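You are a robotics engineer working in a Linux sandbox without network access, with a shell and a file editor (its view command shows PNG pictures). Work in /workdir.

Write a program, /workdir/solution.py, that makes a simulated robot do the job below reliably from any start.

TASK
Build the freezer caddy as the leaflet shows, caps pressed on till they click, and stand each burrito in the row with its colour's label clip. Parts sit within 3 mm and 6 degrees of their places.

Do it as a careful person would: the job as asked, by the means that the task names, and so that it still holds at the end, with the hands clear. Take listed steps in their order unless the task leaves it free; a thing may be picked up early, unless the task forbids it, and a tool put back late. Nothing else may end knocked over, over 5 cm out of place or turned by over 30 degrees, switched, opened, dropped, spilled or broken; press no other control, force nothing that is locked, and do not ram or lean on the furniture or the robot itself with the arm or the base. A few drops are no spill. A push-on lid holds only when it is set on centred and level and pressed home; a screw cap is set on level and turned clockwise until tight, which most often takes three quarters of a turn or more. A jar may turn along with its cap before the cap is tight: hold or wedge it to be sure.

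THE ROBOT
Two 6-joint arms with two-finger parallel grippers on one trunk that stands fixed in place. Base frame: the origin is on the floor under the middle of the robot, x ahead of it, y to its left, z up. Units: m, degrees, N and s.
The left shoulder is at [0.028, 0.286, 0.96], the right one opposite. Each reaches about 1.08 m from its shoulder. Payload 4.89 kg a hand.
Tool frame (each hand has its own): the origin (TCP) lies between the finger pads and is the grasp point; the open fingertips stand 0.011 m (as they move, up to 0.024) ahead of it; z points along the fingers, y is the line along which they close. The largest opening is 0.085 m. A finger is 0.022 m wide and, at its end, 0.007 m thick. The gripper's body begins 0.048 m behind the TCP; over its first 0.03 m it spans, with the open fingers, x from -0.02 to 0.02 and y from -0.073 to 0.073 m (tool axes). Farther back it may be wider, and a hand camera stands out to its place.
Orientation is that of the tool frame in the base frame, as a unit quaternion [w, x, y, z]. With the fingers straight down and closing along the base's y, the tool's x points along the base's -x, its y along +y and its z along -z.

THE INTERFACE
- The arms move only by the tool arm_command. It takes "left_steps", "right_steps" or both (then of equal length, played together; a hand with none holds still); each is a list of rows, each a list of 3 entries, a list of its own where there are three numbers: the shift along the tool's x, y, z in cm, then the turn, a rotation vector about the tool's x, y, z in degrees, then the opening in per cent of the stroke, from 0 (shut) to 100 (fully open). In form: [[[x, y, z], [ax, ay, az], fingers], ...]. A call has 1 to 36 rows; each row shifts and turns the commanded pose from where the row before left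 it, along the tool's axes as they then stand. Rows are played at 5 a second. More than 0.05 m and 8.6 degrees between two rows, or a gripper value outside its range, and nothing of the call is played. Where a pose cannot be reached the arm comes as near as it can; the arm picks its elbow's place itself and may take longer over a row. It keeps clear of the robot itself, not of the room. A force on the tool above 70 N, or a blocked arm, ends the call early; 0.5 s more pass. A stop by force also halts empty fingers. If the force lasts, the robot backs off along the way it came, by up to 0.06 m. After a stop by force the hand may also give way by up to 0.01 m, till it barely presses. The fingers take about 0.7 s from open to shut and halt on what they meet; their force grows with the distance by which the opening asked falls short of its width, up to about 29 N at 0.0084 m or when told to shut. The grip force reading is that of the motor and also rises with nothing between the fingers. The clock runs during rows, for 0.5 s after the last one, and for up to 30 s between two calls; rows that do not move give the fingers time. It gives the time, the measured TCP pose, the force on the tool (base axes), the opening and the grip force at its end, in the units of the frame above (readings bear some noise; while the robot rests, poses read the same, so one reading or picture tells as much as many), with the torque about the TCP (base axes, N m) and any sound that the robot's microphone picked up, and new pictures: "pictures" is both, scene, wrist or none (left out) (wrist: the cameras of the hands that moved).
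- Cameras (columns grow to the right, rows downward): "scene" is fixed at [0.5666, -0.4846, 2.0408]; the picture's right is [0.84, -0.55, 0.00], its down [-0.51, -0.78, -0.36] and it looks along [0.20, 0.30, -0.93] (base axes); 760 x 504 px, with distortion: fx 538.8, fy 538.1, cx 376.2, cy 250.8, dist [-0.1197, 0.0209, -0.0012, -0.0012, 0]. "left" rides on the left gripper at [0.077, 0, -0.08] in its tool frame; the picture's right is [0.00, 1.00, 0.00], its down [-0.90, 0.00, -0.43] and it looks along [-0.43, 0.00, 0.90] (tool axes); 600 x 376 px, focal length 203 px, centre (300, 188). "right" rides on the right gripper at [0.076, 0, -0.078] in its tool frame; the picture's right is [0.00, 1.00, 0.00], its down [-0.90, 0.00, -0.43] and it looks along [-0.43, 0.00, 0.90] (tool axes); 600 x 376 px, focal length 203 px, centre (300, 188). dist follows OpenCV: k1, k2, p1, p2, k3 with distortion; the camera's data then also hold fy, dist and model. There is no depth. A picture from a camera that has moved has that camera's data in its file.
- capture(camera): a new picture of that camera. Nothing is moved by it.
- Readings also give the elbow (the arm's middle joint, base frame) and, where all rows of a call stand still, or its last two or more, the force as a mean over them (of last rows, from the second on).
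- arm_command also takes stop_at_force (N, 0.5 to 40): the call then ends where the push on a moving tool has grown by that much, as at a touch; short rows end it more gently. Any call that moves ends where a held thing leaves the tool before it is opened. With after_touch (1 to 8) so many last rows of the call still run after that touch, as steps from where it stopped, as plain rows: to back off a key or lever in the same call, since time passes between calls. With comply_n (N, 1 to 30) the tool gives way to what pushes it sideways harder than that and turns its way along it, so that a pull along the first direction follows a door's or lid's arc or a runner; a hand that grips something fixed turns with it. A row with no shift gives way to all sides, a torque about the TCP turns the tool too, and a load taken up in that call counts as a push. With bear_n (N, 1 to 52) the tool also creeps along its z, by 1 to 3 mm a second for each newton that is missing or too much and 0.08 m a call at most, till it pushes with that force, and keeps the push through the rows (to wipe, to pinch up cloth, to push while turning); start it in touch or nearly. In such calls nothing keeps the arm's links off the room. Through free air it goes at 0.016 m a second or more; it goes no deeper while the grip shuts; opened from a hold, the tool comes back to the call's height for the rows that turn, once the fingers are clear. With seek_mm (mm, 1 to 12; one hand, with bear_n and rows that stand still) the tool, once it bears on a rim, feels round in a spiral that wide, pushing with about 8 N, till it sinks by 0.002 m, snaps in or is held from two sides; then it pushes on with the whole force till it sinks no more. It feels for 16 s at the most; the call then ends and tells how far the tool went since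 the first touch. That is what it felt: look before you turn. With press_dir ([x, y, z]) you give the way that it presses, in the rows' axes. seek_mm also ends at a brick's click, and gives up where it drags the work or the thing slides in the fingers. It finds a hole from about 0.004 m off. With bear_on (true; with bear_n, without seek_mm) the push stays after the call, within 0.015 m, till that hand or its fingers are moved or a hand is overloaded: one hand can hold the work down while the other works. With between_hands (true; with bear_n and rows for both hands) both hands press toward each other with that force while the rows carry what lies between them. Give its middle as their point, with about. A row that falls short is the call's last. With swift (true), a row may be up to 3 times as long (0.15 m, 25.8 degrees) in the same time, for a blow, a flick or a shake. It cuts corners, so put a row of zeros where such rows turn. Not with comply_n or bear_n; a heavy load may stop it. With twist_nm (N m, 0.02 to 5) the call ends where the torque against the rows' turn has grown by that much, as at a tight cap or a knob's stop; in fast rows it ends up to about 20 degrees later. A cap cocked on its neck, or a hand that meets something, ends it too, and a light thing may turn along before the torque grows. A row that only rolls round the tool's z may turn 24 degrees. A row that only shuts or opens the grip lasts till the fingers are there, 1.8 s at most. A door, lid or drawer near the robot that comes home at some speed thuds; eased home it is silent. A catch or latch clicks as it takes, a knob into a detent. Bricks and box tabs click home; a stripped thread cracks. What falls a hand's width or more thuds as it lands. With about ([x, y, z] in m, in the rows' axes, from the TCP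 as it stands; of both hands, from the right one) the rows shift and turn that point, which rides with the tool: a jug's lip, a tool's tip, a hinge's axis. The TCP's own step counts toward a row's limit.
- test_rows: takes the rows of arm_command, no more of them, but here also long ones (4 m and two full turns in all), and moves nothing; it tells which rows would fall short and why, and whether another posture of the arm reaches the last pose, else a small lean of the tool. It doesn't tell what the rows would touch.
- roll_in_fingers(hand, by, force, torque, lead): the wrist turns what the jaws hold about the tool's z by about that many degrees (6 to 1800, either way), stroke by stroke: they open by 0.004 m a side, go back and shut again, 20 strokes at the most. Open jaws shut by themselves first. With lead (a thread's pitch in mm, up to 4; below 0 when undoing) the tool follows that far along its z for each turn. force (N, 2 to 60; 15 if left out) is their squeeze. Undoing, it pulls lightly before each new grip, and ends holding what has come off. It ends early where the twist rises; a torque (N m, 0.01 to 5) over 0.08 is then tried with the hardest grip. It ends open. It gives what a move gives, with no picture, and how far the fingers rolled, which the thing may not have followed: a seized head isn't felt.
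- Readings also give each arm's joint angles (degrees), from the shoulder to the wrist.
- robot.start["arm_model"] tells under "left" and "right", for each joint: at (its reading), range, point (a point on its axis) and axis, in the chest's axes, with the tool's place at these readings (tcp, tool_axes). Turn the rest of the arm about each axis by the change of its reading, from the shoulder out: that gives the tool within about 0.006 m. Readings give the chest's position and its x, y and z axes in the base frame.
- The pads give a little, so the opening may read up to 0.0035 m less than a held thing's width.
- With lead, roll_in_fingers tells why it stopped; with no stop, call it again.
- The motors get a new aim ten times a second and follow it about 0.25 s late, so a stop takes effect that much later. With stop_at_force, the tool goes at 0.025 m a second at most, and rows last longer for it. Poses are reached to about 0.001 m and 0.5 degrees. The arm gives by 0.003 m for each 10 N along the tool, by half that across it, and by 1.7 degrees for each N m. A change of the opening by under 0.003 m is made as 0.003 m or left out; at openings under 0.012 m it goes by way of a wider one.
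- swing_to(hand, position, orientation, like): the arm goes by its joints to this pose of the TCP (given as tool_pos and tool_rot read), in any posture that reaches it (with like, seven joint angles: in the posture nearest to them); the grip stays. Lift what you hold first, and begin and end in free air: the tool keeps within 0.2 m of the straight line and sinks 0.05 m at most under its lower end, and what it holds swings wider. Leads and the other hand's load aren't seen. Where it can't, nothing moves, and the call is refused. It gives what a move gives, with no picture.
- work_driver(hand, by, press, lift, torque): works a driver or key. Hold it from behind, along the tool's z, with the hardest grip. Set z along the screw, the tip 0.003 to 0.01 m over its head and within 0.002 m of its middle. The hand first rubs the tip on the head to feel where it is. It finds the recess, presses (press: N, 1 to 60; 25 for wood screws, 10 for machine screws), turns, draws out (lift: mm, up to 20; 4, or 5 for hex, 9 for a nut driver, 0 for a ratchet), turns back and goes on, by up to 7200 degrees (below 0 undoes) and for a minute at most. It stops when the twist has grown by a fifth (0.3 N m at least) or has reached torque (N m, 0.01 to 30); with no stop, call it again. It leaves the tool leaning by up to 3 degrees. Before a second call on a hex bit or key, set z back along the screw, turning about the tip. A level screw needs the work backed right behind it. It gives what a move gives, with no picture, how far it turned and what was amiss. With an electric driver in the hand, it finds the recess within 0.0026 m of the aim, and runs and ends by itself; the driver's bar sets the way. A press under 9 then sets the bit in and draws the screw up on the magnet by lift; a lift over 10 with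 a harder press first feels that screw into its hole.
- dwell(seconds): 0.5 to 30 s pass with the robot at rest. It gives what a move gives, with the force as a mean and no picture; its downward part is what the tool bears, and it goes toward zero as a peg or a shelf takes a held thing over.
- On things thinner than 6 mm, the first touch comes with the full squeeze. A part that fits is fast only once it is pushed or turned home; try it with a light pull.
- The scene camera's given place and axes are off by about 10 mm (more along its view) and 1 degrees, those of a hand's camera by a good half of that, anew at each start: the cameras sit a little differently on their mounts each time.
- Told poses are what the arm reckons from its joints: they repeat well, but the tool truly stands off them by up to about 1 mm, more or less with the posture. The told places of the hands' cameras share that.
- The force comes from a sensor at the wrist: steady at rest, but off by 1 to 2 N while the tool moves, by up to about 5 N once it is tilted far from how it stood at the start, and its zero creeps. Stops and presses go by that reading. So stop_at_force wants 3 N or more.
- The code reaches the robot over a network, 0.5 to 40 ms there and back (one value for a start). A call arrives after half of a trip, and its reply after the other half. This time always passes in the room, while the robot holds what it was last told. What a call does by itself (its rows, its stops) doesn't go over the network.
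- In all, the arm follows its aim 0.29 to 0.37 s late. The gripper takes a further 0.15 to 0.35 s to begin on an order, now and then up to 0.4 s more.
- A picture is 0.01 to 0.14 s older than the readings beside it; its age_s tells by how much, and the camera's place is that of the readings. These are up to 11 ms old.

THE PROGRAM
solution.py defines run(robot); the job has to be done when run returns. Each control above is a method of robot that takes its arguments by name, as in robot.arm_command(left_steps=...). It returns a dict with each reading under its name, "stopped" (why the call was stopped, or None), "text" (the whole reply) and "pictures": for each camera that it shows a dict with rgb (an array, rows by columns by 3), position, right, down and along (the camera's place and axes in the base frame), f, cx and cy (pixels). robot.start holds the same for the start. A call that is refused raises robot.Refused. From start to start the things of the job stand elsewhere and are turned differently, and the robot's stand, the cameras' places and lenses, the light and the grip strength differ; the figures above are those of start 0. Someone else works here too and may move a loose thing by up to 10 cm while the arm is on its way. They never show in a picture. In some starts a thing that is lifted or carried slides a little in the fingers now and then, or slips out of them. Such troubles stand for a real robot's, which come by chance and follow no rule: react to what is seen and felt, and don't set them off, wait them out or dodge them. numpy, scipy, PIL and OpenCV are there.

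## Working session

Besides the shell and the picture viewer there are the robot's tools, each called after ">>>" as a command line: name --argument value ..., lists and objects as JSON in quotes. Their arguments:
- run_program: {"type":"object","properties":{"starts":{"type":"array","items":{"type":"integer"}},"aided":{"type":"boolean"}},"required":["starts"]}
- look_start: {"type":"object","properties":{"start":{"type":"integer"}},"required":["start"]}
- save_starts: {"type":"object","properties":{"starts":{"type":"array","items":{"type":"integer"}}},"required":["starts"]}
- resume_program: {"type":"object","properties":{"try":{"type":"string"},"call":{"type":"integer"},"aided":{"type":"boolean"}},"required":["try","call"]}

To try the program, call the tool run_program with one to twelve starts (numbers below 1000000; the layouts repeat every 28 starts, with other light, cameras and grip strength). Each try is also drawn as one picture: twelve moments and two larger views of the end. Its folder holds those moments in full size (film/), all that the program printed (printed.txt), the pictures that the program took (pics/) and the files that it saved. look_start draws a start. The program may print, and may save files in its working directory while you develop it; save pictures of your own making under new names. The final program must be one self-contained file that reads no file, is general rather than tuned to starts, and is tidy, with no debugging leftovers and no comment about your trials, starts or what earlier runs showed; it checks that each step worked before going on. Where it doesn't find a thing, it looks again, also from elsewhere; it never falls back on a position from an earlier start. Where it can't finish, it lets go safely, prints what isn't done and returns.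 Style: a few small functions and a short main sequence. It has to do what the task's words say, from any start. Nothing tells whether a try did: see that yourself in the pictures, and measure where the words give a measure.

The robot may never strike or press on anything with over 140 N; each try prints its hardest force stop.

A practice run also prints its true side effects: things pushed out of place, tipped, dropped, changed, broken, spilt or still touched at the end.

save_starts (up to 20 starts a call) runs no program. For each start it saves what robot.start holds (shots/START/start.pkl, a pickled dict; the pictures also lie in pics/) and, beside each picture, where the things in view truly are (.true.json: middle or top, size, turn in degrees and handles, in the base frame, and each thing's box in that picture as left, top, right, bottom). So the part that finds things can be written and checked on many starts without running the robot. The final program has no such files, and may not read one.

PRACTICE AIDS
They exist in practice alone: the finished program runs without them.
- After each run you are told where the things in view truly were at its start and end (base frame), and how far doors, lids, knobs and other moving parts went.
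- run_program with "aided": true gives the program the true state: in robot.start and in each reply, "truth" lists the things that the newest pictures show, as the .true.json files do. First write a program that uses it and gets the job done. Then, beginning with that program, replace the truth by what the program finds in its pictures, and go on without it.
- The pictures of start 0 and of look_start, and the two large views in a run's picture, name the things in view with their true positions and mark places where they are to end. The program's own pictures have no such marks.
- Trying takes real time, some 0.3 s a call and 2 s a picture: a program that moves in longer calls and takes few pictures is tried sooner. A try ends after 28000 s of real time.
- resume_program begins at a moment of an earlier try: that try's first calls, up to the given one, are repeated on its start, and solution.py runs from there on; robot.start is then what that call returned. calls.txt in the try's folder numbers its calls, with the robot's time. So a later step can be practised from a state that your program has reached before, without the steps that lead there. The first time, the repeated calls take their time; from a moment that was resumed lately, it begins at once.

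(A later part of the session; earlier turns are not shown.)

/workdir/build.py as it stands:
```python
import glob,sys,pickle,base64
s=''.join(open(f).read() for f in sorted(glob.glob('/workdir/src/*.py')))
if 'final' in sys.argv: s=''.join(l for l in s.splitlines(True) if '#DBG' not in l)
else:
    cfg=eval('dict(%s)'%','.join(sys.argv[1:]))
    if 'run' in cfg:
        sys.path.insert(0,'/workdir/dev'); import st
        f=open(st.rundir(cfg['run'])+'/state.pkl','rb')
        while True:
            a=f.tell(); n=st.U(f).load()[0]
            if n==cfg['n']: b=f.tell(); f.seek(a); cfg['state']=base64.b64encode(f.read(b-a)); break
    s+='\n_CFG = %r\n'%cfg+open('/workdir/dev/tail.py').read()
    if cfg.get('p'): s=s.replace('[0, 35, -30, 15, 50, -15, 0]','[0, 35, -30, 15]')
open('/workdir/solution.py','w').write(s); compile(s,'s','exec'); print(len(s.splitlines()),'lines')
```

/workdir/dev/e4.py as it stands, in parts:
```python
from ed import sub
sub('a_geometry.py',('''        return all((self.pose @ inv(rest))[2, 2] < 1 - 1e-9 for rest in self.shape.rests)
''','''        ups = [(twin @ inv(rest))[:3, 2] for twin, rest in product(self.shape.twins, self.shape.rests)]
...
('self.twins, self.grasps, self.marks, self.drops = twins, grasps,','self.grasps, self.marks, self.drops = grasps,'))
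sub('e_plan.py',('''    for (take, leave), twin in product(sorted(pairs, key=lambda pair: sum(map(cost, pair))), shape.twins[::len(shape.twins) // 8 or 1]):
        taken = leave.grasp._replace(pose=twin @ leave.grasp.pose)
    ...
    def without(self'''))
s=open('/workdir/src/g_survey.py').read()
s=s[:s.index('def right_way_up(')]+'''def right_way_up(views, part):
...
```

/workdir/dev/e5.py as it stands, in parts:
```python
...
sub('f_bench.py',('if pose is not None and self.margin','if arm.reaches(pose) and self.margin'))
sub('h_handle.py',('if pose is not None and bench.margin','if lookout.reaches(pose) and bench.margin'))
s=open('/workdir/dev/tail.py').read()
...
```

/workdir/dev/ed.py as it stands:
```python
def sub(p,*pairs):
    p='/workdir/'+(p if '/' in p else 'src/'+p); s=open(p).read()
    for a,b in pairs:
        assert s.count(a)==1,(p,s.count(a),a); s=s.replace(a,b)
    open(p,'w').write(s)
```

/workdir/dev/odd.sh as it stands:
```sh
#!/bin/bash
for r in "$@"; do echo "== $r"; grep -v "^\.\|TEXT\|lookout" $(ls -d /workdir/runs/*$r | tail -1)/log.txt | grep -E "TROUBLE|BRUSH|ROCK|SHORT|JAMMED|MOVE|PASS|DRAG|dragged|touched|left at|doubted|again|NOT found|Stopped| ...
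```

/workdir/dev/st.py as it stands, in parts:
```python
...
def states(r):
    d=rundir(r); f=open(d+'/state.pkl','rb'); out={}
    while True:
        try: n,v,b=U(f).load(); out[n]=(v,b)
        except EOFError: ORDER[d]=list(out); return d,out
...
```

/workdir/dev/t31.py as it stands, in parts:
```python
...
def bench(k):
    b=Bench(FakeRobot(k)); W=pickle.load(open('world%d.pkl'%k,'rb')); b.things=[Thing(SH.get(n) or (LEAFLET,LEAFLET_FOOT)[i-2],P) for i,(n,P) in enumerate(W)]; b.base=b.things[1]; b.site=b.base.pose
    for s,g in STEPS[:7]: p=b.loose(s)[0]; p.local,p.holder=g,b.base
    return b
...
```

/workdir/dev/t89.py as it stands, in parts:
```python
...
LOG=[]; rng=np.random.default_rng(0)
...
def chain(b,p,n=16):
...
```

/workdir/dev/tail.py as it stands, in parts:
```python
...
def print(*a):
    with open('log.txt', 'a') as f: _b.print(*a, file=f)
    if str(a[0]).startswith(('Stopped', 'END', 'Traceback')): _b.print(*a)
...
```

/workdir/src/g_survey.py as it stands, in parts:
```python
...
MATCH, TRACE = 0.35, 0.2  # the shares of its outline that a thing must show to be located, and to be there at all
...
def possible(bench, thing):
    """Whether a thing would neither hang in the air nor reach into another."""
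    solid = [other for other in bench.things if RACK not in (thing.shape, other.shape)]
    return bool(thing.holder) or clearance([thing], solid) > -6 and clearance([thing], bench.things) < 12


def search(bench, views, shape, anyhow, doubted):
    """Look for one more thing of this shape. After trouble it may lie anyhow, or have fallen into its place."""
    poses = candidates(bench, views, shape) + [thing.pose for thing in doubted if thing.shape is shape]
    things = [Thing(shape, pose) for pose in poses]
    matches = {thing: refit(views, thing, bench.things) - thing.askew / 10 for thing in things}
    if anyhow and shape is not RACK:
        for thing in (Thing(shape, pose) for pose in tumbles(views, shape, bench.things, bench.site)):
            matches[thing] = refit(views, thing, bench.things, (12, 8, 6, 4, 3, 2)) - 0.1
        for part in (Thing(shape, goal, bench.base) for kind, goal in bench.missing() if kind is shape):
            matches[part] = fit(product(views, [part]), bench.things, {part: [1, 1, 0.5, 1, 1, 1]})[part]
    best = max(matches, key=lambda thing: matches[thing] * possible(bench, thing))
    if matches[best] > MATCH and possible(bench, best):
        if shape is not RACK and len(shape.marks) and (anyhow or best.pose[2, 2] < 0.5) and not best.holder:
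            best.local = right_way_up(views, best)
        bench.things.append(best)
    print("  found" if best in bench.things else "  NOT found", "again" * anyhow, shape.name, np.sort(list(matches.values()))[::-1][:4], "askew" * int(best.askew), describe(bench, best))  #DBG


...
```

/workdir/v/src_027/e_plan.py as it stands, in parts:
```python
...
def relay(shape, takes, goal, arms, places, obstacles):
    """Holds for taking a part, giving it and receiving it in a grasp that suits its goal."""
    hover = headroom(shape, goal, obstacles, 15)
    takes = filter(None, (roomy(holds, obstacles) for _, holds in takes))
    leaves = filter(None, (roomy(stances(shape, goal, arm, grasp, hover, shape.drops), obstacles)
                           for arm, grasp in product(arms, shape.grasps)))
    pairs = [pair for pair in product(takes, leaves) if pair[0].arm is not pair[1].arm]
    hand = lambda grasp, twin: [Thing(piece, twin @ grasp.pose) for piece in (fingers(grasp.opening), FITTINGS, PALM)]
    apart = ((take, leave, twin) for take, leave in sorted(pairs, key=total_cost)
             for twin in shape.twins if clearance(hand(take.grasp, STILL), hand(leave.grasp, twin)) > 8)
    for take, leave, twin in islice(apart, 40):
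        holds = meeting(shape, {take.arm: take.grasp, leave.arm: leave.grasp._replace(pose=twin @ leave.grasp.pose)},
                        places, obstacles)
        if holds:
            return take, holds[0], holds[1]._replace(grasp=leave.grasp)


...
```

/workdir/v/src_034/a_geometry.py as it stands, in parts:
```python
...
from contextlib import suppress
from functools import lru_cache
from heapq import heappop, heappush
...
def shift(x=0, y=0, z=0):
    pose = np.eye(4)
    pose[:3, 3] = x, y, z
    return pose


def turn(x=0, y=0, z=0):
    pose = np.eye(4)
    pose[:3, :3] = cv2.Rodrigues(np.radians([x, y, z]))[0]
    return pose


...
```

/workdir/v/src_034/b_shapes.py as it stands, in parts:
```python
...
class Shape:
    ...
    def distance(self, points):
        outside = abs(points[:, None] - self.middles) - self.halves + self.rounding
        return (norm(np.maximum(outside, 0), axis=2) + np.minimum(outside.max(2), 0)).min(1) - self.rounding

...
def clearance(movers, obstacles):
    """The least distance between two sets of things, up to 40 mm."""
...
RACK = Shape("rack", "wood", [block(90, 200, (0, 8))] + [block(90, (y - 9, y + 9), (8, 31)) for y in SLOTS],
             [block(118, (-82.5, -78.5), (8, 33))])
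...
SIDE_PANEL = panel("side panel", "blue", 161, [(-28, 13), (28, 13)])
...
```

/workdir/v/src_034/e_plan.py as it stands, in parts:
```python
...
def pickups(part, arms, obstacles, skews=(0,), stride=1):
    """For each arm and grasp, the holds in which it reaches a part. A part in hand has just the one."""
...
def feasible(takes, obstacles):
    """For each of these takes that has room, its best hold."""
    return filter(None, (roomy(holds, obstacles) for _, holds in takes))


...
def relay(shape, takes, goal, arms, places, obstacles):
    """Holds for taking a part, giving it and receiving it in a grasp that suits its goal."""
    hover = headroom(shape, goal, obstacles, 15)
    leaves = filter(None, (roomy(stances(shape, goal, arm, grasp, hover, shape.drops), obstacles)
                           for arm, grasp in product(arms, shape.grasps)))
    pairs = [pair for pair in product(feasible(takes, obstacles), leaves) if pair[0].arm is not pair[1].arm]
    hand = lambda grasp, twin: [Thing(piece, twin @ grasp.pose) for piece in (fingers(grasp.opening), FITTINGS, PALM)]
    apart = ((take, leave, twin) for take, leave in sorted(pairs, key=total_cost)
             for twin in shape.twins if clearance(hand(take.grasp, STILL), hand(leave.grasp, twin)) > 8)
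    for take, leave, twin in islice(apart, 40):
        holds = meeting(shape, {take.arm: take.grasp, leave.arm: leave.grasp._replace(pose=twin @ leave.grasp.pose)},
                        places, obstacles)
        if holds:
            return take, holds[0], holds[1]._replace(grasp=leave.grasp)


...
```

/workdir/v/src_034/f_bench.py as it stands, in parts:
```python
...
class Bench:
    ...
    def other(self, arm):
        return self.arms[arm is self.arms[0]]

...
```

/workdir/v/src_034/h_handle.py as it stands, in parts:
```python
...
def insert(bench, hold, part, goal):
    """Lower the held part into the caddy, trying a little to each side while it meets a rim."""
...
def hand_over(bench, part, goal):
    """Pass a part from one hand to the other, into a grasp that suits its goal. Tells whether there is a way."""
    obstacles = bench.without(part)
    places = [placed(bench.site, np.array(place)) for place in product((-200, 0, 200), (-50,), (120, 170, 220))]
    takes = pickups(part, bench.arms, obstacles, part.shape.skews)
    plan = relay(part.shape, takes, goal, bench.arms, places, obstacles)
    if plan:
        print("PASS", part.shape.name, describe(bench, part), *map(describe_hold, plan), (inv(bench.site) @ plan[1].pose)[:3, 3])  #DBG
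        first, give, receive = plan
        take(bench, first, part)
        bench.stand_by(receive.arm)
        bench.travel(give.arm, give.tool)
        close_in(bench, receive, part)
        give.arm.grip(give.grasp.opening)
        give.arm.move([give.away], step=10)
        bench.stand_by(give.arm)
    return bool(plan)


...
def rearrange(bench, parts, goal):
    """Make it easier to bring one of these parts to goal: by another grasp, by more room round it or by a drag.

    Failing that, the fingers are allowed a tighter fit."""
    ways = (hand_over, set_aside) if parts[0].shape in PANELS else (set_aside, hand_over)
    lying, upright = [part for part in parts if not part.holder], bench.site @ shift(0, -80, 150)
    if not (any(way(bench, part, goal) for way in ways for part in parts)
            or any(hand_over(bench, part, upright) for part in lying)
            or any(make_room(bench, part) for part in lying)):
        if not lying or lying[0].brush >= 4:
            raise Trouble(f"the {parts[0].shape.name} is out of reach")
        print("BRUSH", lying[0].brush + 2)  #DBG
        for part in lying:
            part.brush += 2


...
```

```bash
cd /workdir; python - <<'E'
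import sys; sys.path.insert(0,'dev')
from ed import sub
sub('g_survey.py',
("""    return bool(thing.holder) or clearance([thing], solid) > -6 and clearance([thing], bench.things) < 12
""","""    buried = any(other.shape.distance((inv(other.pose) @ thing.pose)[None, :3, 3]) < 0 for other in solid)
    return bool(thing.holder) or not buried and clearance([thing], solid) > -6 and clearance([thing], bench.things) < 12
"""),
("""    if matches[best] > MATCH and possible(bench, best):
""","""    if matches[best] > (TRACE if shape is RACK else MATCH) and possible(bench, best):
"""))
sub('e_plan.py',
('''    """Holds for taking a part, giving it and receiving it in a grasp that suits its goal."""
''','''    """Three holds: one of the takes, one for giving the part, one for receiving it in a grasp that suits its goal."""
'''),
("product(feasible(takes, obstacles), leaves)","product(takes, leaves)"))
sub('h_handle.py',
('''    """Pass a part from one hand to the other, into a grasp that suits its goal. Tells whether there is a way."""
''','''    """Pass a part to the other hand, into a grasp that suits its goal, or else one that suits passing it back.

    Tells whether there is a way."""
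'''),
("""    takes = pickups(part, bench.arms, obstacles, part.shape.skews)
    plan = relay(part.shape, takes, goal, bench.arms, places, obstacles)
""","""    takes = list(feasible(pickups(part, bench.arms, obstacles, part.shape.skews), obstacles))
    way = partial(relay, part.shape, arms=bench.arms, places=places, obstacles=obstacles)
    flips = (way(takes, bench.site @ shift(0, -80, 200) @ turn(y=angle)) for angle in (180, 90, 60, 0))
    plan = takes and (way(takes, goal) or next((flip for flip in flips if flip and way(flip[2:], goal)), None))
"""),
("""    lying, upright = [part for part in parts if not part.holder], bench.site @ shift(0, -80, 150)
    if not (any(way(bench, part, goal) for way in ways for part in parts)
            or any(hand_over(bench, part, upright) for part in lying)
""","""    lying = [part for part in parts if not part.holder]
    if not (any(way(bench, part, goal) for way in ways for part in parts)
"""))
sub('a_geometry.py',("import lru_cache","import lru_cache, partial"))
E
cat > dev/t101.py <<'E'
from t89 import *
import st
S=st.states('035_start25'); b=S[1][106][1]; p=[t for t in b.things if t.askew and t.shape is SIDE_PANEL][0]
t0=time.time(); print(chain(b,p),*LOG)
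E
cd v; export OMP_NUM_THREADS=1; python ../dev/t101.py; (timeout 500 python ../dev/t89.py "range(0,73,2)" > o1.txt 2>&1 &) ; timeout 500 python ../dev/t89.py "range(1,73,2)" > o2.txt 2>&1; while pgrep -f t89 >/dev/null; do sleep 2; done; cat o1.txt o2.txt | sort -n | grep -v "s direct$" | cut -c1-230
```

```text
True pass to r [2s b0] pass to l [1s b0] direct
4 018_start18 138 short divider (121 -125 8 y107) tilt84 OK 2s pass to l [2s b0] direct
6 018_start19 52 side panel (-178 77 8 y-3) tilt85 OK 3s pass to r [3s b0] pass to l [1s b0] direct
8 018_start5 330 end panel (-136 -39 9 y68) tilt82 OK 2s pass to r [2s b0] direct
9 018_start5 468 long divider (62 9 74 y157) tilt90 OK 3s pass to l [3s b0] direct
13 019_start11 332 short divider (13 1 52 y49) tilt51 OK 2s pass to r [2s b0] direct
14 019_start11 655 short divider (30 -4 49 y66) tilt60 OK 4s [1s b2] [1s b4] pass to r [2s b4] direct
15 019_start18 222 end panel (-226 -79 34 y176) tilt89 OK 2s pass to r [2s b0] direct
16 019_start18 407 short divider (123 6 51 y133) tilt32 OK 5s [1s b2] [2s b4] pass to l [2s b4] direct
19 019_start19 314 end panel (-135 -75 2 y-94) tilt90 OK 22s move cap(-520 -120 8 y105) [12s b0] drag end panel l4/4(-155 -155 2 y-94) [6s b0] pass to l [3s b0] direct
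20 019_start19 437 short divider (191 -55 35 y-175) tilt89 OK 2s pass to l [2s b0] direct
21 019_start5 54 side panel (-29 40 14 y-140) tilt90 OK 2s pass to l [2s b0] direct
22 019_start5 204 end panel (-135 -28 9 y-114) tilt81 OK 2s pass to r [2s b0] direct
23 019_start5 351 long divider (105 -11 57 y9) tilt52 OK 4s pass to l [4s b0] direct
24 020_start0 183 long divider (212 20 34 y32) tilt89 OK 3s pass to l [3s b0] direct
25 020_start18 74 side panel (-114 -20 25 y-174) tilt82 OK 3s pass to r [3s b0] direct
28 024_start59 91 side panel (-177 7 34 y-178) tilt38 OK 3s pass to l [3s b0] direct
30 027_start14 53 side panel (-179 8 34 y-180) tilt38 OK 6s move side panel(-220 -22 38 y0) [6s b0] direct
31 027_start14 230 side panel (-50 -10 15 y-25) tilt90 OK 3s pass to r [3s b0] direct
32 027_start14 332 end panel (-146 2 26 y-152) tilt66 OK 3s pass to r [3s b0] direct
33 027_start14 405 end panel (-216 -73 34 y-171) tilt89 OK 2s pass to r [2s b0] direct
35 027_start19 133 side panel (-120 8 26 y-2) tilt82 OK 3s pass to r [3s b0] direct
36 027_start19 195 side panel (-131 9 27 y-2) tilt81 OK 3s pass to r [3s b0] direct
37 027_start19 294 end panel (-149 -82 32 y-146) tilt66 OK 2s pass to r [2s b0] direct
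38 027_start19 407 end panel (-157 -11 25 y-37) tilt69 OK 2s pass to r [2s b0] direct
39 027_start19 507 short divider (115 25 48 y-168) tilt38 OK 2s pass to r [2s b0] direct
40 027_start19 632 short divider (142 -80 2 y85) tilt90 OK 3s pass to l [3s b0] direct
41 027_start19 728 long divider (-122 -38 62 y-147) tilt50 OK 3s pass to l [3s b0] direct
42 027_start9 53 side panel (-40 33 13 y-152) tilt89 OK 1s pass to l [1s b0] direct
44 027_start9 244 end panel (-154 -11 23 y-164) tilt67 OK 1s pass to r [1s b0] direct
45 027_start9 346 end panel (-133 -63 2 y-88) tilt90 OK 2s pass to r [2s b0] direct
46 027_start9 598 short divider (139 -51 2 y77) tilt88 OK 13s move cap(-40 -120 8 y90) [6s b0] move green clip(-520 -80 5 y180) [2s b0] drag short divider r2/2(140 -91 2 y79) [2s b0] pass to l [2s b0] direct
49 019_start7 228 long divider (129 -32 2 y88) tilt90 OK 11s drag long divider r1/1(109 -52 2 y88) [7s b0] pass to l [4s b0] direct
54 027_start22 228 end panel (-145 -66 2 y95) tilt90 OK 29s move end panel(-225 32 38 y-0) [7s b0] move cap(-520 -120 8 y105) [12s b0] drag end panel l2/2(-125 -106 2 y95) [6s b0] pass to r [3s b0] direct
56 027_start22 607 short divider (152 -0 35 y-161) tilt17 OK 4s move long divider(225 -71 38 y-0) [4s b0] direct
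57 027_start26 51 side panel (-62 12 15 y-0) tilt89 OK 2s pass to l [2s b0] direct
59 027_start26 234 end panel (-80 -130 2 y108) tilt90 OK 3s pass to l [3s b0] direct
60 027_start26 324 end panel (-141 -92 21 y145) tilt70 OK 2s pass to l [2s b0] direct
61 027_start26 435 short divider (-36 -175 2 y-13) tilt90 OK 4s pass to r [4s b0] direct
62 027_start26 522 short divider (-109 -128 2 y-12) tilt90 OK 4s pass to r [4s b0] direct
63 027_start26 640 long divider (128 -69 7 y74) tilt81 OK 2s pass to l [2s b0] direct
65 027_start3 136 side panel (-94 1 16 y-176) tilt88 OK 3s pass to r [3s b0] direct
66 027_start3 232 end panel (46 -101 2 y0) tilt90 OK 59s move red clip(-520 -120 17 y120) [8s b0] move cap(-40 -120 8 y60) [19s b0] move cap(-120 -120 8 y105) [18s b0] drag end panel r2/2(51 -119 2 y30) [11s b0] pass to r [3s b0] 
67 027_start3 541 short divider (139 -40 10 y-77) tilt76 OK 12s move short divider(-223 -72 38 y0) [4s b0] move red clip(-520 -120 17 y120) [3s b0] drag short divider r5/5(119 -140 2 y-77) [2s b0] pass to r [3s b0] direct
68 027_start3 630 long divider (215 -17 35 y165) tilt89 OK 3s pass to l [3s b0] direct
69 033_start1 771 long divider (143 14 2 y-86) tilt90 OK 13s move red clip(40 -120 17 y90) [5s b0] drag long divider r6/6(143 -109 2 y-86) [4s b0] pass to l [4s b0] direct
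70 033_start12 456 short divider (151 -47 30 y0) tilt37 FAIL 5s [2s b2] [2s b4] the short divider is out of reach
71 033_start25 283 end panel (-124 -30 8 y87) tilt78 OK 14s move cap(-520 -120 8 y90) [9s b0] drag end panel l6/6(-125 -155 2 y83) [3s b0] pass to r [3s b0] direct
72 033_start16 980 long divider (142 22 2 y-95) tilt90 OK 38s move cap(-120 -120 8 y90) [17s b0] move green clip(-40 -120 17 y60) [9s b0] drag long divider r6/6(82 -98 2 y-95) [8s b0] pass to r [3s b0] pass to l [1s b0] direct
```

```bash
cd /workdir; python build.py p=0.4 seed=5; cp -r src v/src_036
```

```text
1748 lines
```

>>> run_program --starts '[30,37,46,51]' --aided true

```text
start 30: the program ran to its end; ended at 6030 s after 2218 calls; force stops 0; side effects: none; picture: runs/036_start30/film.png
truly, at the start (base frame, m): caddy base middle [0.81, 0.045, 0.951], turned -72.0 degrees; side panel middle [0.723, 0.253, 0.948], turned -72.0 degrees; end panel middle [0.627, 0.222, 0.948], turned -72.0 degrees; short divider middle [0.813, -0.191, 0.948], turned -72.0 degrees; side panel middle [0.77, 0.268, 0.948], turned -72.0 degrees; end panel middle [0.675, 0.238, 0.948], turned -72.0 degrees; short divider middle [0.86, -0.175, 0.948], turned -72.0 degrees; long divider middle [0.908, -0.16, 0.948], turned -72.0 degrees; label clip middle [0.75, -0.308, 0.927], turned -4.0 degrees; frozen burrito middle [0.574, 0.384, 0.931], turned 14.0 degrees; frozen burrito middle [0.646, 0.407, 0.931], turned 19.0 degrees; frozen burrito middle [0.875, 0.395, 0.931], turned 13.0 degrees; label clip middle [0.719, -0.141, 0.927], turned 109.0 degrees; frozen burrito middle [0.825, -0.385, 0.931], turned 13.0 degrees; frozen burrito middle [0.887, -0.345, 0.931], turned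 -161.0 degrees; frozen burrito middle [1.031, -0.298, 0.931], turned -177.0 degrees
truly, at the end (base frame, m): caddy base middle [0.808, 0.042, 0.951], turned -73.0 degrees; side panel middle [0.862, 0.058, 0.952], turned -73.0 degrees; end panel middle [0.831, -0.039, 0.952], turned -163.0 degrees; short divider middle [0.809, 0.015, 0.955], turned -17.0 degrees; side panel middle [0.753, 0.026, 0.952], turned -73.0 degrees; end panel middle [0.784, 0.123, 0.952], turned -163.0 degrees; short divider middle [0.799, 0.068, 0.952], turned 16.0 degrees; long divider middle [0.812, -0.194, 0.948], turned -73.0 degrees; label clip middle [0.75, -0.308, 0.927], turned -4.0 degrees; frozen burrito middle [0.574, 0.384, 0.931], turned 14.0 degrees; frozen burrito middle [0.646, 0.407, 0.931], turned 19.0 degrees; frozen burrito middle [0.875, 0.395, 0.931], turned 13.0 degrees; label clip middle [0.719, -0.141, 0.927], turned 109.0 degrees; frozen burrito middle [0.825, -0.385, 0.931], turned 13.0 degrees; frozen burrito middle [0.887, -0.345, 0.931], turned -161.0 degrees; frozen burrito middle [1.031, -0.298, 0.931], turned -177.0 degrees
Stopped, as the long divider is out of reach. Not in place: short divider, long divider, cap, cap, cap, cap, red clip, green clip, red burrito, red burrito, red burrito, green burrito, green burrito, green burrito.
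END calls 2218 time 6030.3 cpu 876 MB 1062 longest 57

start 37: the program ran to its end; ended at 3274 s after 1016 calls; force stops 0; side effects: none; picture: runs/036_start37/film.png
truly, at the start (base frame, m): caddy base middle [0.846, -0.061, 0.951], turned -72.0 degrees; side panel middle [0.758, 0.147, 0.948], turned -72.0 degrees; end panel middle [0.663, 0.117, 0.948], turned -72.0 degrees; short divider middle [0.859, -0.302, 0.948], turned -64.0 degrees; side panel middle [0.806, 0.162, 0.948], turned -72.0 degrees; end panel middle [0.71, 0.132, 0.948], turned -72.0 degrees; short divider middle [0.904, -0.28, 0.948], turned -64.0 degrees; long divider middle [0.949, -0.258, 0.948], turned -64.0 degrees; label clip middle [0.786, -0.376, 0.927], turned -87.0 degrees; frozen burrito middle [0.609, 0.278, 0.931], turned 14.0 degrees; frozen burrito middle [0.681, 0.301, 0.931], turned 19.0 degrees; frozen burrito middle [0.828, 0.357, 0.931], turned 28.0 degrees; label clip middle [0.781, -0.203, 0.927], turned 150.0 degrees; frozen burrito middle [0.85, -0.474, 0.931], turned 13.0 degrees; frozen burrito middle [0.923, -0.451, 0.931], turned -161.0 degrees; frozen burrito middle [1.092, -0.388, 0.931], turned -141.0 degrees
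truly, at the end (base frame, m): caddy base middle [0.843, -0.057, 0.951], turned -73.0 degrees; side panel middle [0.896, -0.039, 0.952], turned -73.0 degrees; end panel middle [0.818, 0.024, 0.952], turned -162.0 degrees; short divider middle [0.835, -0.03, 0.952], turned 18.0 degrees; side panel middle [0.789, -0.074, 0.952], turned -73.0 degrees; end panel middle [0.868, -0.137, 0.952], turned -163.0 degrees; short divider middle [0.851, -0.083, 0.952], turned 18.0 degrees; long divider middle [0.843, -0.057, 0.952], turned 107.0 degrees; label clip middle [0.789, -0.075, 0.983], turned -73.0 degrees; frozen burrito middle [0.831, -0.12, 0.977], turned 18.0 degrees; frozen burrito middle [0.801, -0.016, 0.977], turned -164.0 degrees; frozen burrito middle [0.817, -0.063, 0.977], turned 64.0 degrees; label clip middle [0.896, -0.038, 0.983], turned -73.0 degrees; frozen burrito middle [0.854, 0.006, 0.977], turned 16.0 degrees; frozen burrito middle [0.868, -0.047, 0.977], turned 62.0 degrees; frozen burrito middle [0.887, -0.098, 0.977], turned 56.0 degrees
END calls 1016 time 3274.4 cpu 566 MB 687 longest 35

start 46: the program ran to its end; ended at 4493 s after 1295 calls; force stops 0; side effects: none; picture: runs/036_start46/film.png
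truly, at the start (base frame, m): caddy base middle [0.843, 0.005, 0.951], turned -69.0 degrees; side panel middle [0.758, 0.218, 0.948], turned -72.0 degrees; end panel middle [0.663, 0.187, 0.948], turned -72.0 degrees; short divider middle [0.848, -0.226, 0.948], turned -72.0 degrees; side panel middle [0.806, 0.233, 0.948], turned -72.0 degrees; end panel middle [0.71, 0.202, 0.948], turned -72.0 degrees; short divider middle [0.896, -0.211, 0.948], turned -72.0 degrees; long divider middle [0.943, -0.196, 0.948], turned -72.0 degrees; label clip middle [0.714, -0.147, 0.927], turned -82.0 degrees; frozen burrito middle [0.62, 0.326, 0.931], turned 15.0 degrees; frozen burrito middle [0.681, 0.372, 0.931], turned 19.0 degrees; frozen burrito middle [0.891, 0.366, 0.931], turned -7.0 degrees; label clip middle [0.771, -0.323, 0.915], turned -152.0 degrees; frozen burrito middle [0.859, -0.423, 0.931], turned 12.0 degrees; frozen burrito middle [0.923, -0.381, 0.931], turned -161.0 degrees; frozen burrito middle [1.039, -0.314, 0.931], turned -147.0 degrees
truly, at the end (base frame, m): caddy base middle [0.841, 0.004, 0.951], turned -68.0 degrees; side panel middle [0.893, 0.025, 0.952], turned -68.0 degrees; end panel middle [0.81, 0.082, 0.952], turned -158.0 degrees; short divider middle [0.83, 0.03, 0.952], turned -158.0 degrees; side panel middle [0.789, -0.017, 0.952], turned -68.0 degrees; end panel middle [0.872, -0.075, 0.952], turned -158.0 degrees; short divider middle [0.851, -0.023, 0.952], turned 22.0 degrees; long divider middle [0.84, 0.004, 0.952], turned 112.0 degrees; label clip middle [0.789, -0.019, 0.983], turned 112.0 degrees; frozen burrito middle [0.793, 0.044, 0.977], turned -39.0 degrees; frozen burrito middle [0.837, -0.06, 0.977],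 turned -38.0 degrees; frozen burrito middle [0.815, -0.007, 0.977], turned -23.0 degrees; label clip middle [0.893, 0.025, 0.983], turned -68.0 degrees; frozen burrito middle [0.864, 0.017, 0.977], turned 68.0 degrees; frozen burrito middle [0.849, 0.066, 0.977], turned 21.0 degrees; frozen burrito middle [0.887, -0.035, 0.977], turned 37.0 degrees
END calls 1295 time 4493.2 cpu 1016 MB 792 longest 49

start 51: the program ran to its end; ended at 5106 s after 1582 calls; force stops 0; side effects: none; picture: runs/036_start51/film.png
truly, at the start (base frame, m): caddy base middle [0.81, 0.045, 0.951], turned -72.0 degrees; side panel middle [0.723, 0.253, 0.948], turned -72.0 degrees; end panel middle [0.627, 0.223, 0.948], turned -72.0 degrees; short divider middle [0.813, -0.191, 0.948], turned -72.0 degrees; side panel middle [0.77, 0.268, 0.948], turned -72.0 degrees; end panel middle [0.675, 0.238, 0.948], turned -72.0 degrees; short divider middle [0.86, -0.175, 0.948], turned -72.0 degrees; long divider middle [0.908, -0.16, 0.948], turned -72.0 degrees; label clip middle [0.693, -0.1, 0.915], turned -87.0 degrees; frozen burrito middle [0.575, 0.373, 0.931], turned 11.0 degrees; frozen burrito middle [0.646, 0.407, 0.931], turned 19.0 degrees; frozen burrito middle [0.771, 0.416, 0.931], turned 53.0 degrees; label clip middle [1.018, -0.232, 0.927], turned 37.0 degrees; frozen burrito middle [0.825, -0.393, 0.931], turned 4.0 degrees; frozen burrito middle [0.887, -0.345, 0.931], turned -161.0 degrees; frozen burrito middle [0.96, -0.322, 0.931], turned -158.0 degrees
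truly, at the end (base frame, m): caddy base middle [0.794, 0.053, 0.951], turned -80.0 degrees; side panel middle [0.738, 0.043, 0.952], turned -80.0 degrees; end panel middle [0.808, -0.03, 0.952], turned -170.0 degrees; short divider middle [0.789, 0.08, 0.952], turned 10.0 degrees; side panel middle [0.849, 0.062, 0.952], turned -80.0 degrees; end panel middle [0.779, 0.135, 0.952], turned 10.0 degrees; short divider middle [0.798, 0.025, 0.952], turned 10.0 degrees; long divider middle [0.794, 0.053, 0.952], turned -80.0 degrees; label clip middle [0.737, 0.048, 0.983], turned -80.0 degrees; frozen burrito middle [0.765, 0.047, 0.977], turned -12.0 degrees; frozen burrito middle [0.776, -0.008, 0.977], turned 15.0 degrees; frozen burrito middle [0.757, 0.101, 0.977], turned -50.0 degrees; label clip middle [0.849, 0.061, 0.983], turned 100.0 degrees; frozen burrito middle [0.81, 0.112, 0.977], turned 109.0 degrees; frozen burrito middle [0.83, 0.004, 0.977], turned -4.0 degrees; frozen burrito middle [0.822, 0.055, 0.977], turned -34.0 degrees
END calls 1582 time 5105.9 cpu 1113 MB 864 longest 146
```

```bash
cd /workdir; N=130 W=150 dev/odd.sh 036_start30
```

```text
== 036_start30
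INJECT ('carry', 0.1) row 1 at [-191 -55 131] @111
 F end panel 0.74 askew @145 (-220 -105 33 up+y yaw 3) TRUE[-0.6 -0.9 0.7] tilt 90
PASS end panel @159 (-220 -106 34 up-y yaw -177) TRUE[-0.5 -0.7 0.2] tilt 90 [L c16 t1 r0 e97 s-66 o76 g(-20 0)] [L c297 t57 r-9 e106 s-76 o76 g(-20 0
INJECT ('carry', 0.76) row 10 at [-2 -5 180] @202
 NOT F short divider 0.16 @238 (36 -16 38 up+z yaw 81) TRUE[3 -2 28] tilt 34
 NOT F short divider 0.16 @238 (36 -16 38 up+z yaw 81) TRUE[3 -2 28] tilt 34
TROUBLE no short divider is in sight @257
 NOT F short divider 0.14 @292 (24 -18 38 up+z yaw 71) TRUE[14.7 0 28] tilt 34
 NOT F short divider 0.14 @292 (24 -18 38 up+z yaw 71) TRUE[14.7 0 28] tilt 34
TROUBLE no short divider is in sight @292
 NOT F short divider 0.19 @326 (231 -118 38 up+z yaw 0) TRUE[-3.4 153.5 0] tilt 0
 NOT F short divider 0.19 @326 (231 -118 38 up+z yaw 0) TRUE[-3.5 153.6 0] tilt 0
TROUBLE no short divider is in sight @326
 NOT F short divider 0.4 @362 (39 -12 38 up+z yaw 80) TRUE[0.1 -5.3 28] tilt 34
 NOT F short divider 0.4 @362 (39 -12 38 up+z yaw 80) TRUE[0.1 -5.3 28] tilt 34
TROUBLE no short divider is in sight @362
 F short divider 0.38 @397 (601 -146 2 up+y yaw -179) TRUE[-373.5 181.8 36] tilt 0
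 NOT F short divider 0.17 @413 (589 -147 2 up+y yaw -179) TRUE[-361.3 182.9 36] tilt 0
TROUBLE no short divider is in sight @413
FAILED 5 short divider no short divider is in sight @413
INJECT ('carry', 0.93) row 12 at [-56 2 184] @427
 F long divider 0.8 askew @461 (4 15 75 up+y yaw 8) TRUE[-0.6 0.1 -0.1] tilt 53
 NOT F short divider 0.19 @461 (46 -18 38 up+z yaw 79) TRUE[-5.5 -0.3 28] tilt 34
 F long divider 0.81 askew @479 (4 15 75 up-y yaw -172) TRUE[-0.5 0.1 0] tilt 53
 NOT F short divider 0.24 askew @479 (477 -118 41 up-z yaw 88) TRUE[-436 99.6 25.4] tilt 34
 ROCK at [-19.3 0.7 -73.5 0.3 -0.1 0.2]
 JAMMED (0, 0.0) True [-19.2 0.3 -72.8 0 -0.2 0] [0.5 0.1 2.5] 4.1
 ROCK at [-18.8 0.5 -72.3 0.3 0.3 0.2]
 JAMMED (2, 0.0) True [-17.7 1.3 -68.6 -0.5 0 -0.1] [1.2 0.3 1] 4.1
 ROCK at [-15.5 0.1 -72.7 -0.2 -0.2 -0.3]
 JAMMED (-2, 0.0) True [-14.7 0.2 -70.2 -0.6 -0.3 0] [1.9 0.5 0.8] 4.1
 ROCK at [-14.4 1.2 -70.6 -0.4 -0.2 0]
 JAMMED (0, 1.5) True [-13.1 1 -67.3 -0.8 -0.6 -0.2] [1.6 0.4 1.4] 4.1
 ROCK at [-13 0.3 -72.4 -0.5 -0.2 -0]
 JAMMED (0, -1.5) True [-11.6 1.1 -68.5 -0.7 -0.5 -0.4] [1.8 0.9 1.4] 4.1
 ROCK at [-11.6 1.2 -70.4 0 0.1 -0.1]
 JAMMED (4, 0.0) True [-10.1 2 -65.8 -0.8 -0.4 -0.6] [2.3 0.7 2.1] 4.1
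 ROCK at [-10.3 0.3 -69.6 -0.6 -0.4 -0.3]
 JAMMED (-4, 0.0) True [-8.9 1.1 -59.8 -0.7 -0.5 -0.3] [1.9 0.9 1.7] 4.1
 ROCK at [-5 1.7 -65 -0.8 -0.4 -0.2]
 JAMMED (2, 1.5) True [-4.3 1.4 -59.9 -0.9 -0.3 -0.6] [2 0.8 2.1] 4.1
 ROCK at [-4.1 1 -67.9 -0.6 -0.3 -0.1]
 JAMMED (-2, -1.5) True [-3.5 2 -56.7 -0.8 -0.8 -0.6] [3.6 0.9 1.3] 4.4
 ROCK at [-3.2 1.1 -45.6 -0.4 -0.2 -0.3]
 JAMMED (0, 3.0) True [-2.6 0 -28.1 -0.7 -0.1 -0.6] [-0.2 -0.3 0.9] 4.1
 ROCK at [-4 0.7 -62.6 -0.4 -0.3 -0.1]
 JAMMED (0, -3.0) True [-2.1 0.8 -33.5 -0.5 -0.3 0.1] [0 1 2.1] 4.1
TROUBLE the long divider does not go home @583
 F short divider 0.63 askew @616 (42 -1 45 up-y yaw -96) TRUE[-0.6 0.2 -0.7] tilt 82
 ROCK at [-1.8 0.8 -33.3 -0.1 -0.4 0.2]
 JAMMED (0, 0.0) True [-1.5 1.4 -27.9 -0.8 -0.5 -0.1] [0.4 0.5 2.1] 4.1
 ROCK at [-0.7 0.6 -37.7 -0.3 0.2 0.2]
 JAMMED (2, 0.0) True [-0.3 1 -31.2 -0.7 -0.1 -0.1] [-1 3.5 1] 4.1
 ROCK at [-1.7 1.1 -30.8 -0.1 -0.5 -0.2]
 JAMMED (-2, 0.0) True [-1.3 0.6 -27.9 -0.4 -0.2 -0.4] [0.9 0.1 1.5] 4.1
 ROCK at [0.8 -0.3 -29.1 0 -0.3 -0.1]
 JAMMED (0, 1.5) True [0.6 0 -26.9 0 -0.1 -0.4] [-1.1 0.3 0.9] 4.1
 ROCK at [-1.1 1.5 -27.3 -0.4 0 -0.2]
 JAMMED (0, -1.5) True [-1.3 0.9 -22.1 -0.6 -0.1 -0.2] [0.3 0.8 0.2] 4.1
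 ROCK at [-0.8 0.3 -38.8 -0.2 -0.7 -0.1]
 JAMMED (4, 0.0) True [-0.9 1.1 -32.5 -0.3 -0.6 -0.1] [-0.7 0.6 0.3] 4.1
TROUBLE the left arm would not reach @684
 ROCK at [3.2 0.1 -33.7 -0.1 0.3 0.3]
 JAMMED (0, 0.0) True [2.9 0.2 -31 0.3 0.3 0] [0.4 1.7 1.5] 4.1
 ROCK at [3 -1 -30.4 0.2 0.3 -0.5]
 JAMMED (2, 0.0) True [3.2 -0.9 -28.5 0.1 0.1 -0.4] [0.3 0 1] 4.1
 ROCK at [2.2 0.4 -36.6 -0.2 -0.2 -0.3]
 JAMMED (-2, 0.0) True [1.5 0 -30.4 0.5 0.1 -0.3] [-0.1 2.2 1.6] 4.1
 ROCK at [2.4 -0.6 -31.2 0 0.3 0.1]
 JAMMED (0, 1.5) True [1.7 -0.9 -28.2 0.2 0.4 0.1] [0 0 1.3] 4.1
 ROCK at [2.1 -1.1 -25.8 0.1 0 -0.1]
 JAMMED (0, -1.5) True [2.1 -0.6 -21.9 0.3 0 -0.3] [0.2 -0.5 0.9] 4.1
 ROCK at [2.9 0.3 -38.8 0.1 -0.2 0]
 JAMMED (4, 0.0) True [2.7 0.1 -35.5 0.3 -0.4 -0.2] [-0.7 0.4 1.1] 4.1
 ROCK at [4.5 0.1 -37.9 0.1 0.2 -0.1]
 JAMMED (-4, 0.0) True [3 -0.4 -31.3 -0.1 0.3 -0.1] [-0.7 0.4 1.4] 4.1
 ROCK at [2.2 -1 -33.9 -0.2 -0.1 0.1]
 JAMMED (2, 1.5) True [2.2 -0.5 -31.4 0.1 0.5 -0.3] [1.1 0.5 1.8] 4.1
 ROCK at [0 0 -36.1 0.1 -0.1 -0.2]
 JAMMED (-2, -1.5) True [-0.4 0.2 -29.1 0.6 0.1 -0.6] [-0.7 1 0.8] 4.1
 ROCK at [0.8 0.7 -33.3 -0.3 -0.1 0.1]
 JAMMED (0, 3.0) True [0.1 0.4 -29.9 -0.1 0.2 -0.3] [-0.3 0.6 0.5] 4.1
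 ROCK at [1.5 1.4 -26.3 0.4 0.1 -0.2]
 JAMMED (0, -3.0) True [1.8 1.2 -24.1 0 0.1 -0.2] [-0.8 0.1 1.3] 4.1
TROUBLE the long divider does not go home @773
PASS long divider @808 (-411 -72 230 up+z yaw 73) TRUE[-0.1 -0.4 0.2] tilt 2 [L c0 t0 r-0 e78 s-14 o21 g(0 36)] [L c358 t82 r-28 e41 s-141 o21 g(0 36)
PASS long divider @822 (-202 -48 170 up+x yaw 39) TRUE[2.8 -2 -0.5] tilt 83 [R c0 t83 r-28 e72 s160 o21 g(15 -26)] [R c384 t90 r-27 e71 s153 o21 g(15 
 ROCK at [-1.5 1.3 -32.6 -0.3 -0.3 -0.2]
 JAMMED (0, 0.0) True [-0.2 0.7 -26.5 -0.1 -0.2 -0.3] [-0.5 0.1 -0.1] 4.1
 ROCK at [1.1 0.6 -37.3 -0.1 0.1 0.3]
 JAMMED (2, 0.0) True [1.9 0.4 -28.7 -0.1 -0.1 0.1] [-0.6 2.5 0.6] 4.1
 ROCK at [1.9 0.2 -33.1 0.1 -0.5 0.1]
 JAMMED (-2, 0.0) True [1.9 0.7 -22.8 -0.1 -0.4 0.1] [-0.5 0.3 0.6] 4.1
 ROCK at [4.2 1.4 -28.1 0 -0.2 0.1]
 JAMMED (0, 1.5) True [4.2 1.2 -24.3 -0.3 -0.5 -0.3] [-0.8 0.5 1.8] 4.1
 ROCK at [5.2 1.6 -28.7 -0.2 -0.5 -0.2]
 JAMMED (0, -1.5) True [5.3 1.6 -24.3 -0.6 -0.4 -0.4] [1.5 2.7 1] 4.1
 ROCK at [8.8 0.3 -37.3 -0.1 -0.6 -0.1]
 JAMMED (4, 0.0) True [6.1 0.8 -28 0.2 -0.4 -0.1] [-1.2 0.7 1] 4.1
TROUBLE the left arm would not reach @889
PASS long divider @889 (9 1 120 up+z yaw 1) TRUE[-0.1 -0.2 -0.3] tilt 4 [L c0 t15 r0 e10 s-53 o21 g(-44 18)] [L c267 t16 r-0 e77 s-104 o21 g(-44 18)] 
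 ROCK at [-17.9 -0.6 -27 0.6 0.1 -0.1]
 JAMMED (0, 0.0) True [-15.9 -0.5 -24.6 0.3 -0.2 -0.2] [0.9 -0.6 0.4] 4.1
 ROCK at [-19.2 0.3 -29.2 0.4 -0.5 0.1]
 JAMMED (2, 0.0) True [-17.6 -1 -26.4 0.4 -0.5 -0.6] [0.9 0.1 0.3] 4.1
 ROCK at [-17.4 -0.3 -27.9 0 -0.1 0.1]
 JAMMED (-2, 0.0) True [-15.3 -0.3 -25.5 0.1 -0.5 -0.1] [0.6 -0.6 -0.5] 4.1
 ROCK at [-18.8 -1.1 -31.9 0.2 -0.3 -0.1]
 JAMMED (0, 1.5) True [-14.5 -0.9 -25.2 0.5 0.2 -0.3] [1.6 -2.1 -0.5] 4.1
 ROCK at [-13 -0.4 -25.7 0.1 -0.1 -0.3]
 JAMMED (0, -1.5) True [-10.5 -0.4 -23 0.2 -0.7 -0.5] [0.2 -0.5 -0.4] 4.1
 ROCK at [-16.5 -0.7 -30.8 0.1 -0.4 -0]
 JAMMED (4, 0.0) True [-14.7 -0.6 -28.3 0.2 -0.6 -0.5] [1.2 -0.8 0.2] 4.1
 ROCK at [-17.7 -0.1 -36.2 0.2 0 -0.3]
 JAMMED (-4, 0.0) True [-17.2 -0.1 -36.2 0.2 0.1 -0.5] [-0.2 -0.7 -0.6] 4.1
 ROCK at [-13.5 -0.9 -29.9 0 -0.2 -0]
 JAMMED (2, 1.5) True [-12.4 -0.7 -27 0.3 -0.3 -0.2] [1.1 -0.4 0.1] 4.1
TROUBLE the right arm would not reach @975
PASS long divider @975 (0 -1 120 up+z yaw -180) TRUE[-1.4 0 -0.1] tilt 4 [R c0 t26 r1 e11 s96 o21 g(-65 38)] [R c266 t21 r-0 e53 s38 o21 g(-65 38)] [L
 ROCK at [0.3 0.7 -30.3 -0.4 -0.4 -0.5]
 JAMMED (0, 0.0) True [0.5 0.6 -26.9 -0.3 -0.4 -0.7] [0.7 1.8 2.4] 4.1
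 ROCK at [1.9 0.7 -36.2 -0.1 -0.1 0.1]
 JAMMED (2, 0.0) True [2.1 1.1 -25.9 -0.6 -0.5 -0.5] [-0.3 2.7 1.7] 4.1
 ROCK at [1.2 1.2 -33.1 -0.4 -0.5 0]
 JAMMED (-2, 0.0) True [1.9 0.3 -23.4 -0.1 -0.3 0] [-0.6 1.6 1.2] 4.1
 ROCK at [6 1 -29.9 -0.2 -0.3 -0.4]
 JAMMED (0, 1.5) True [5.4 0.8 -26.2 -0.3 -0.3 -0.4] [-0.1 1 1.4] 4.1
 ROCK at [5.1 0.7 -30.6 -0.1 0 0]
 JAMMED (0, -1.5) True [4.6 1.2 -27 -0.2 -0.1 -0.1] [-0.7 1.4 0] 4.1
 ROCK at [5.1 0.2 -32.1 0 -0.3 -0]
```

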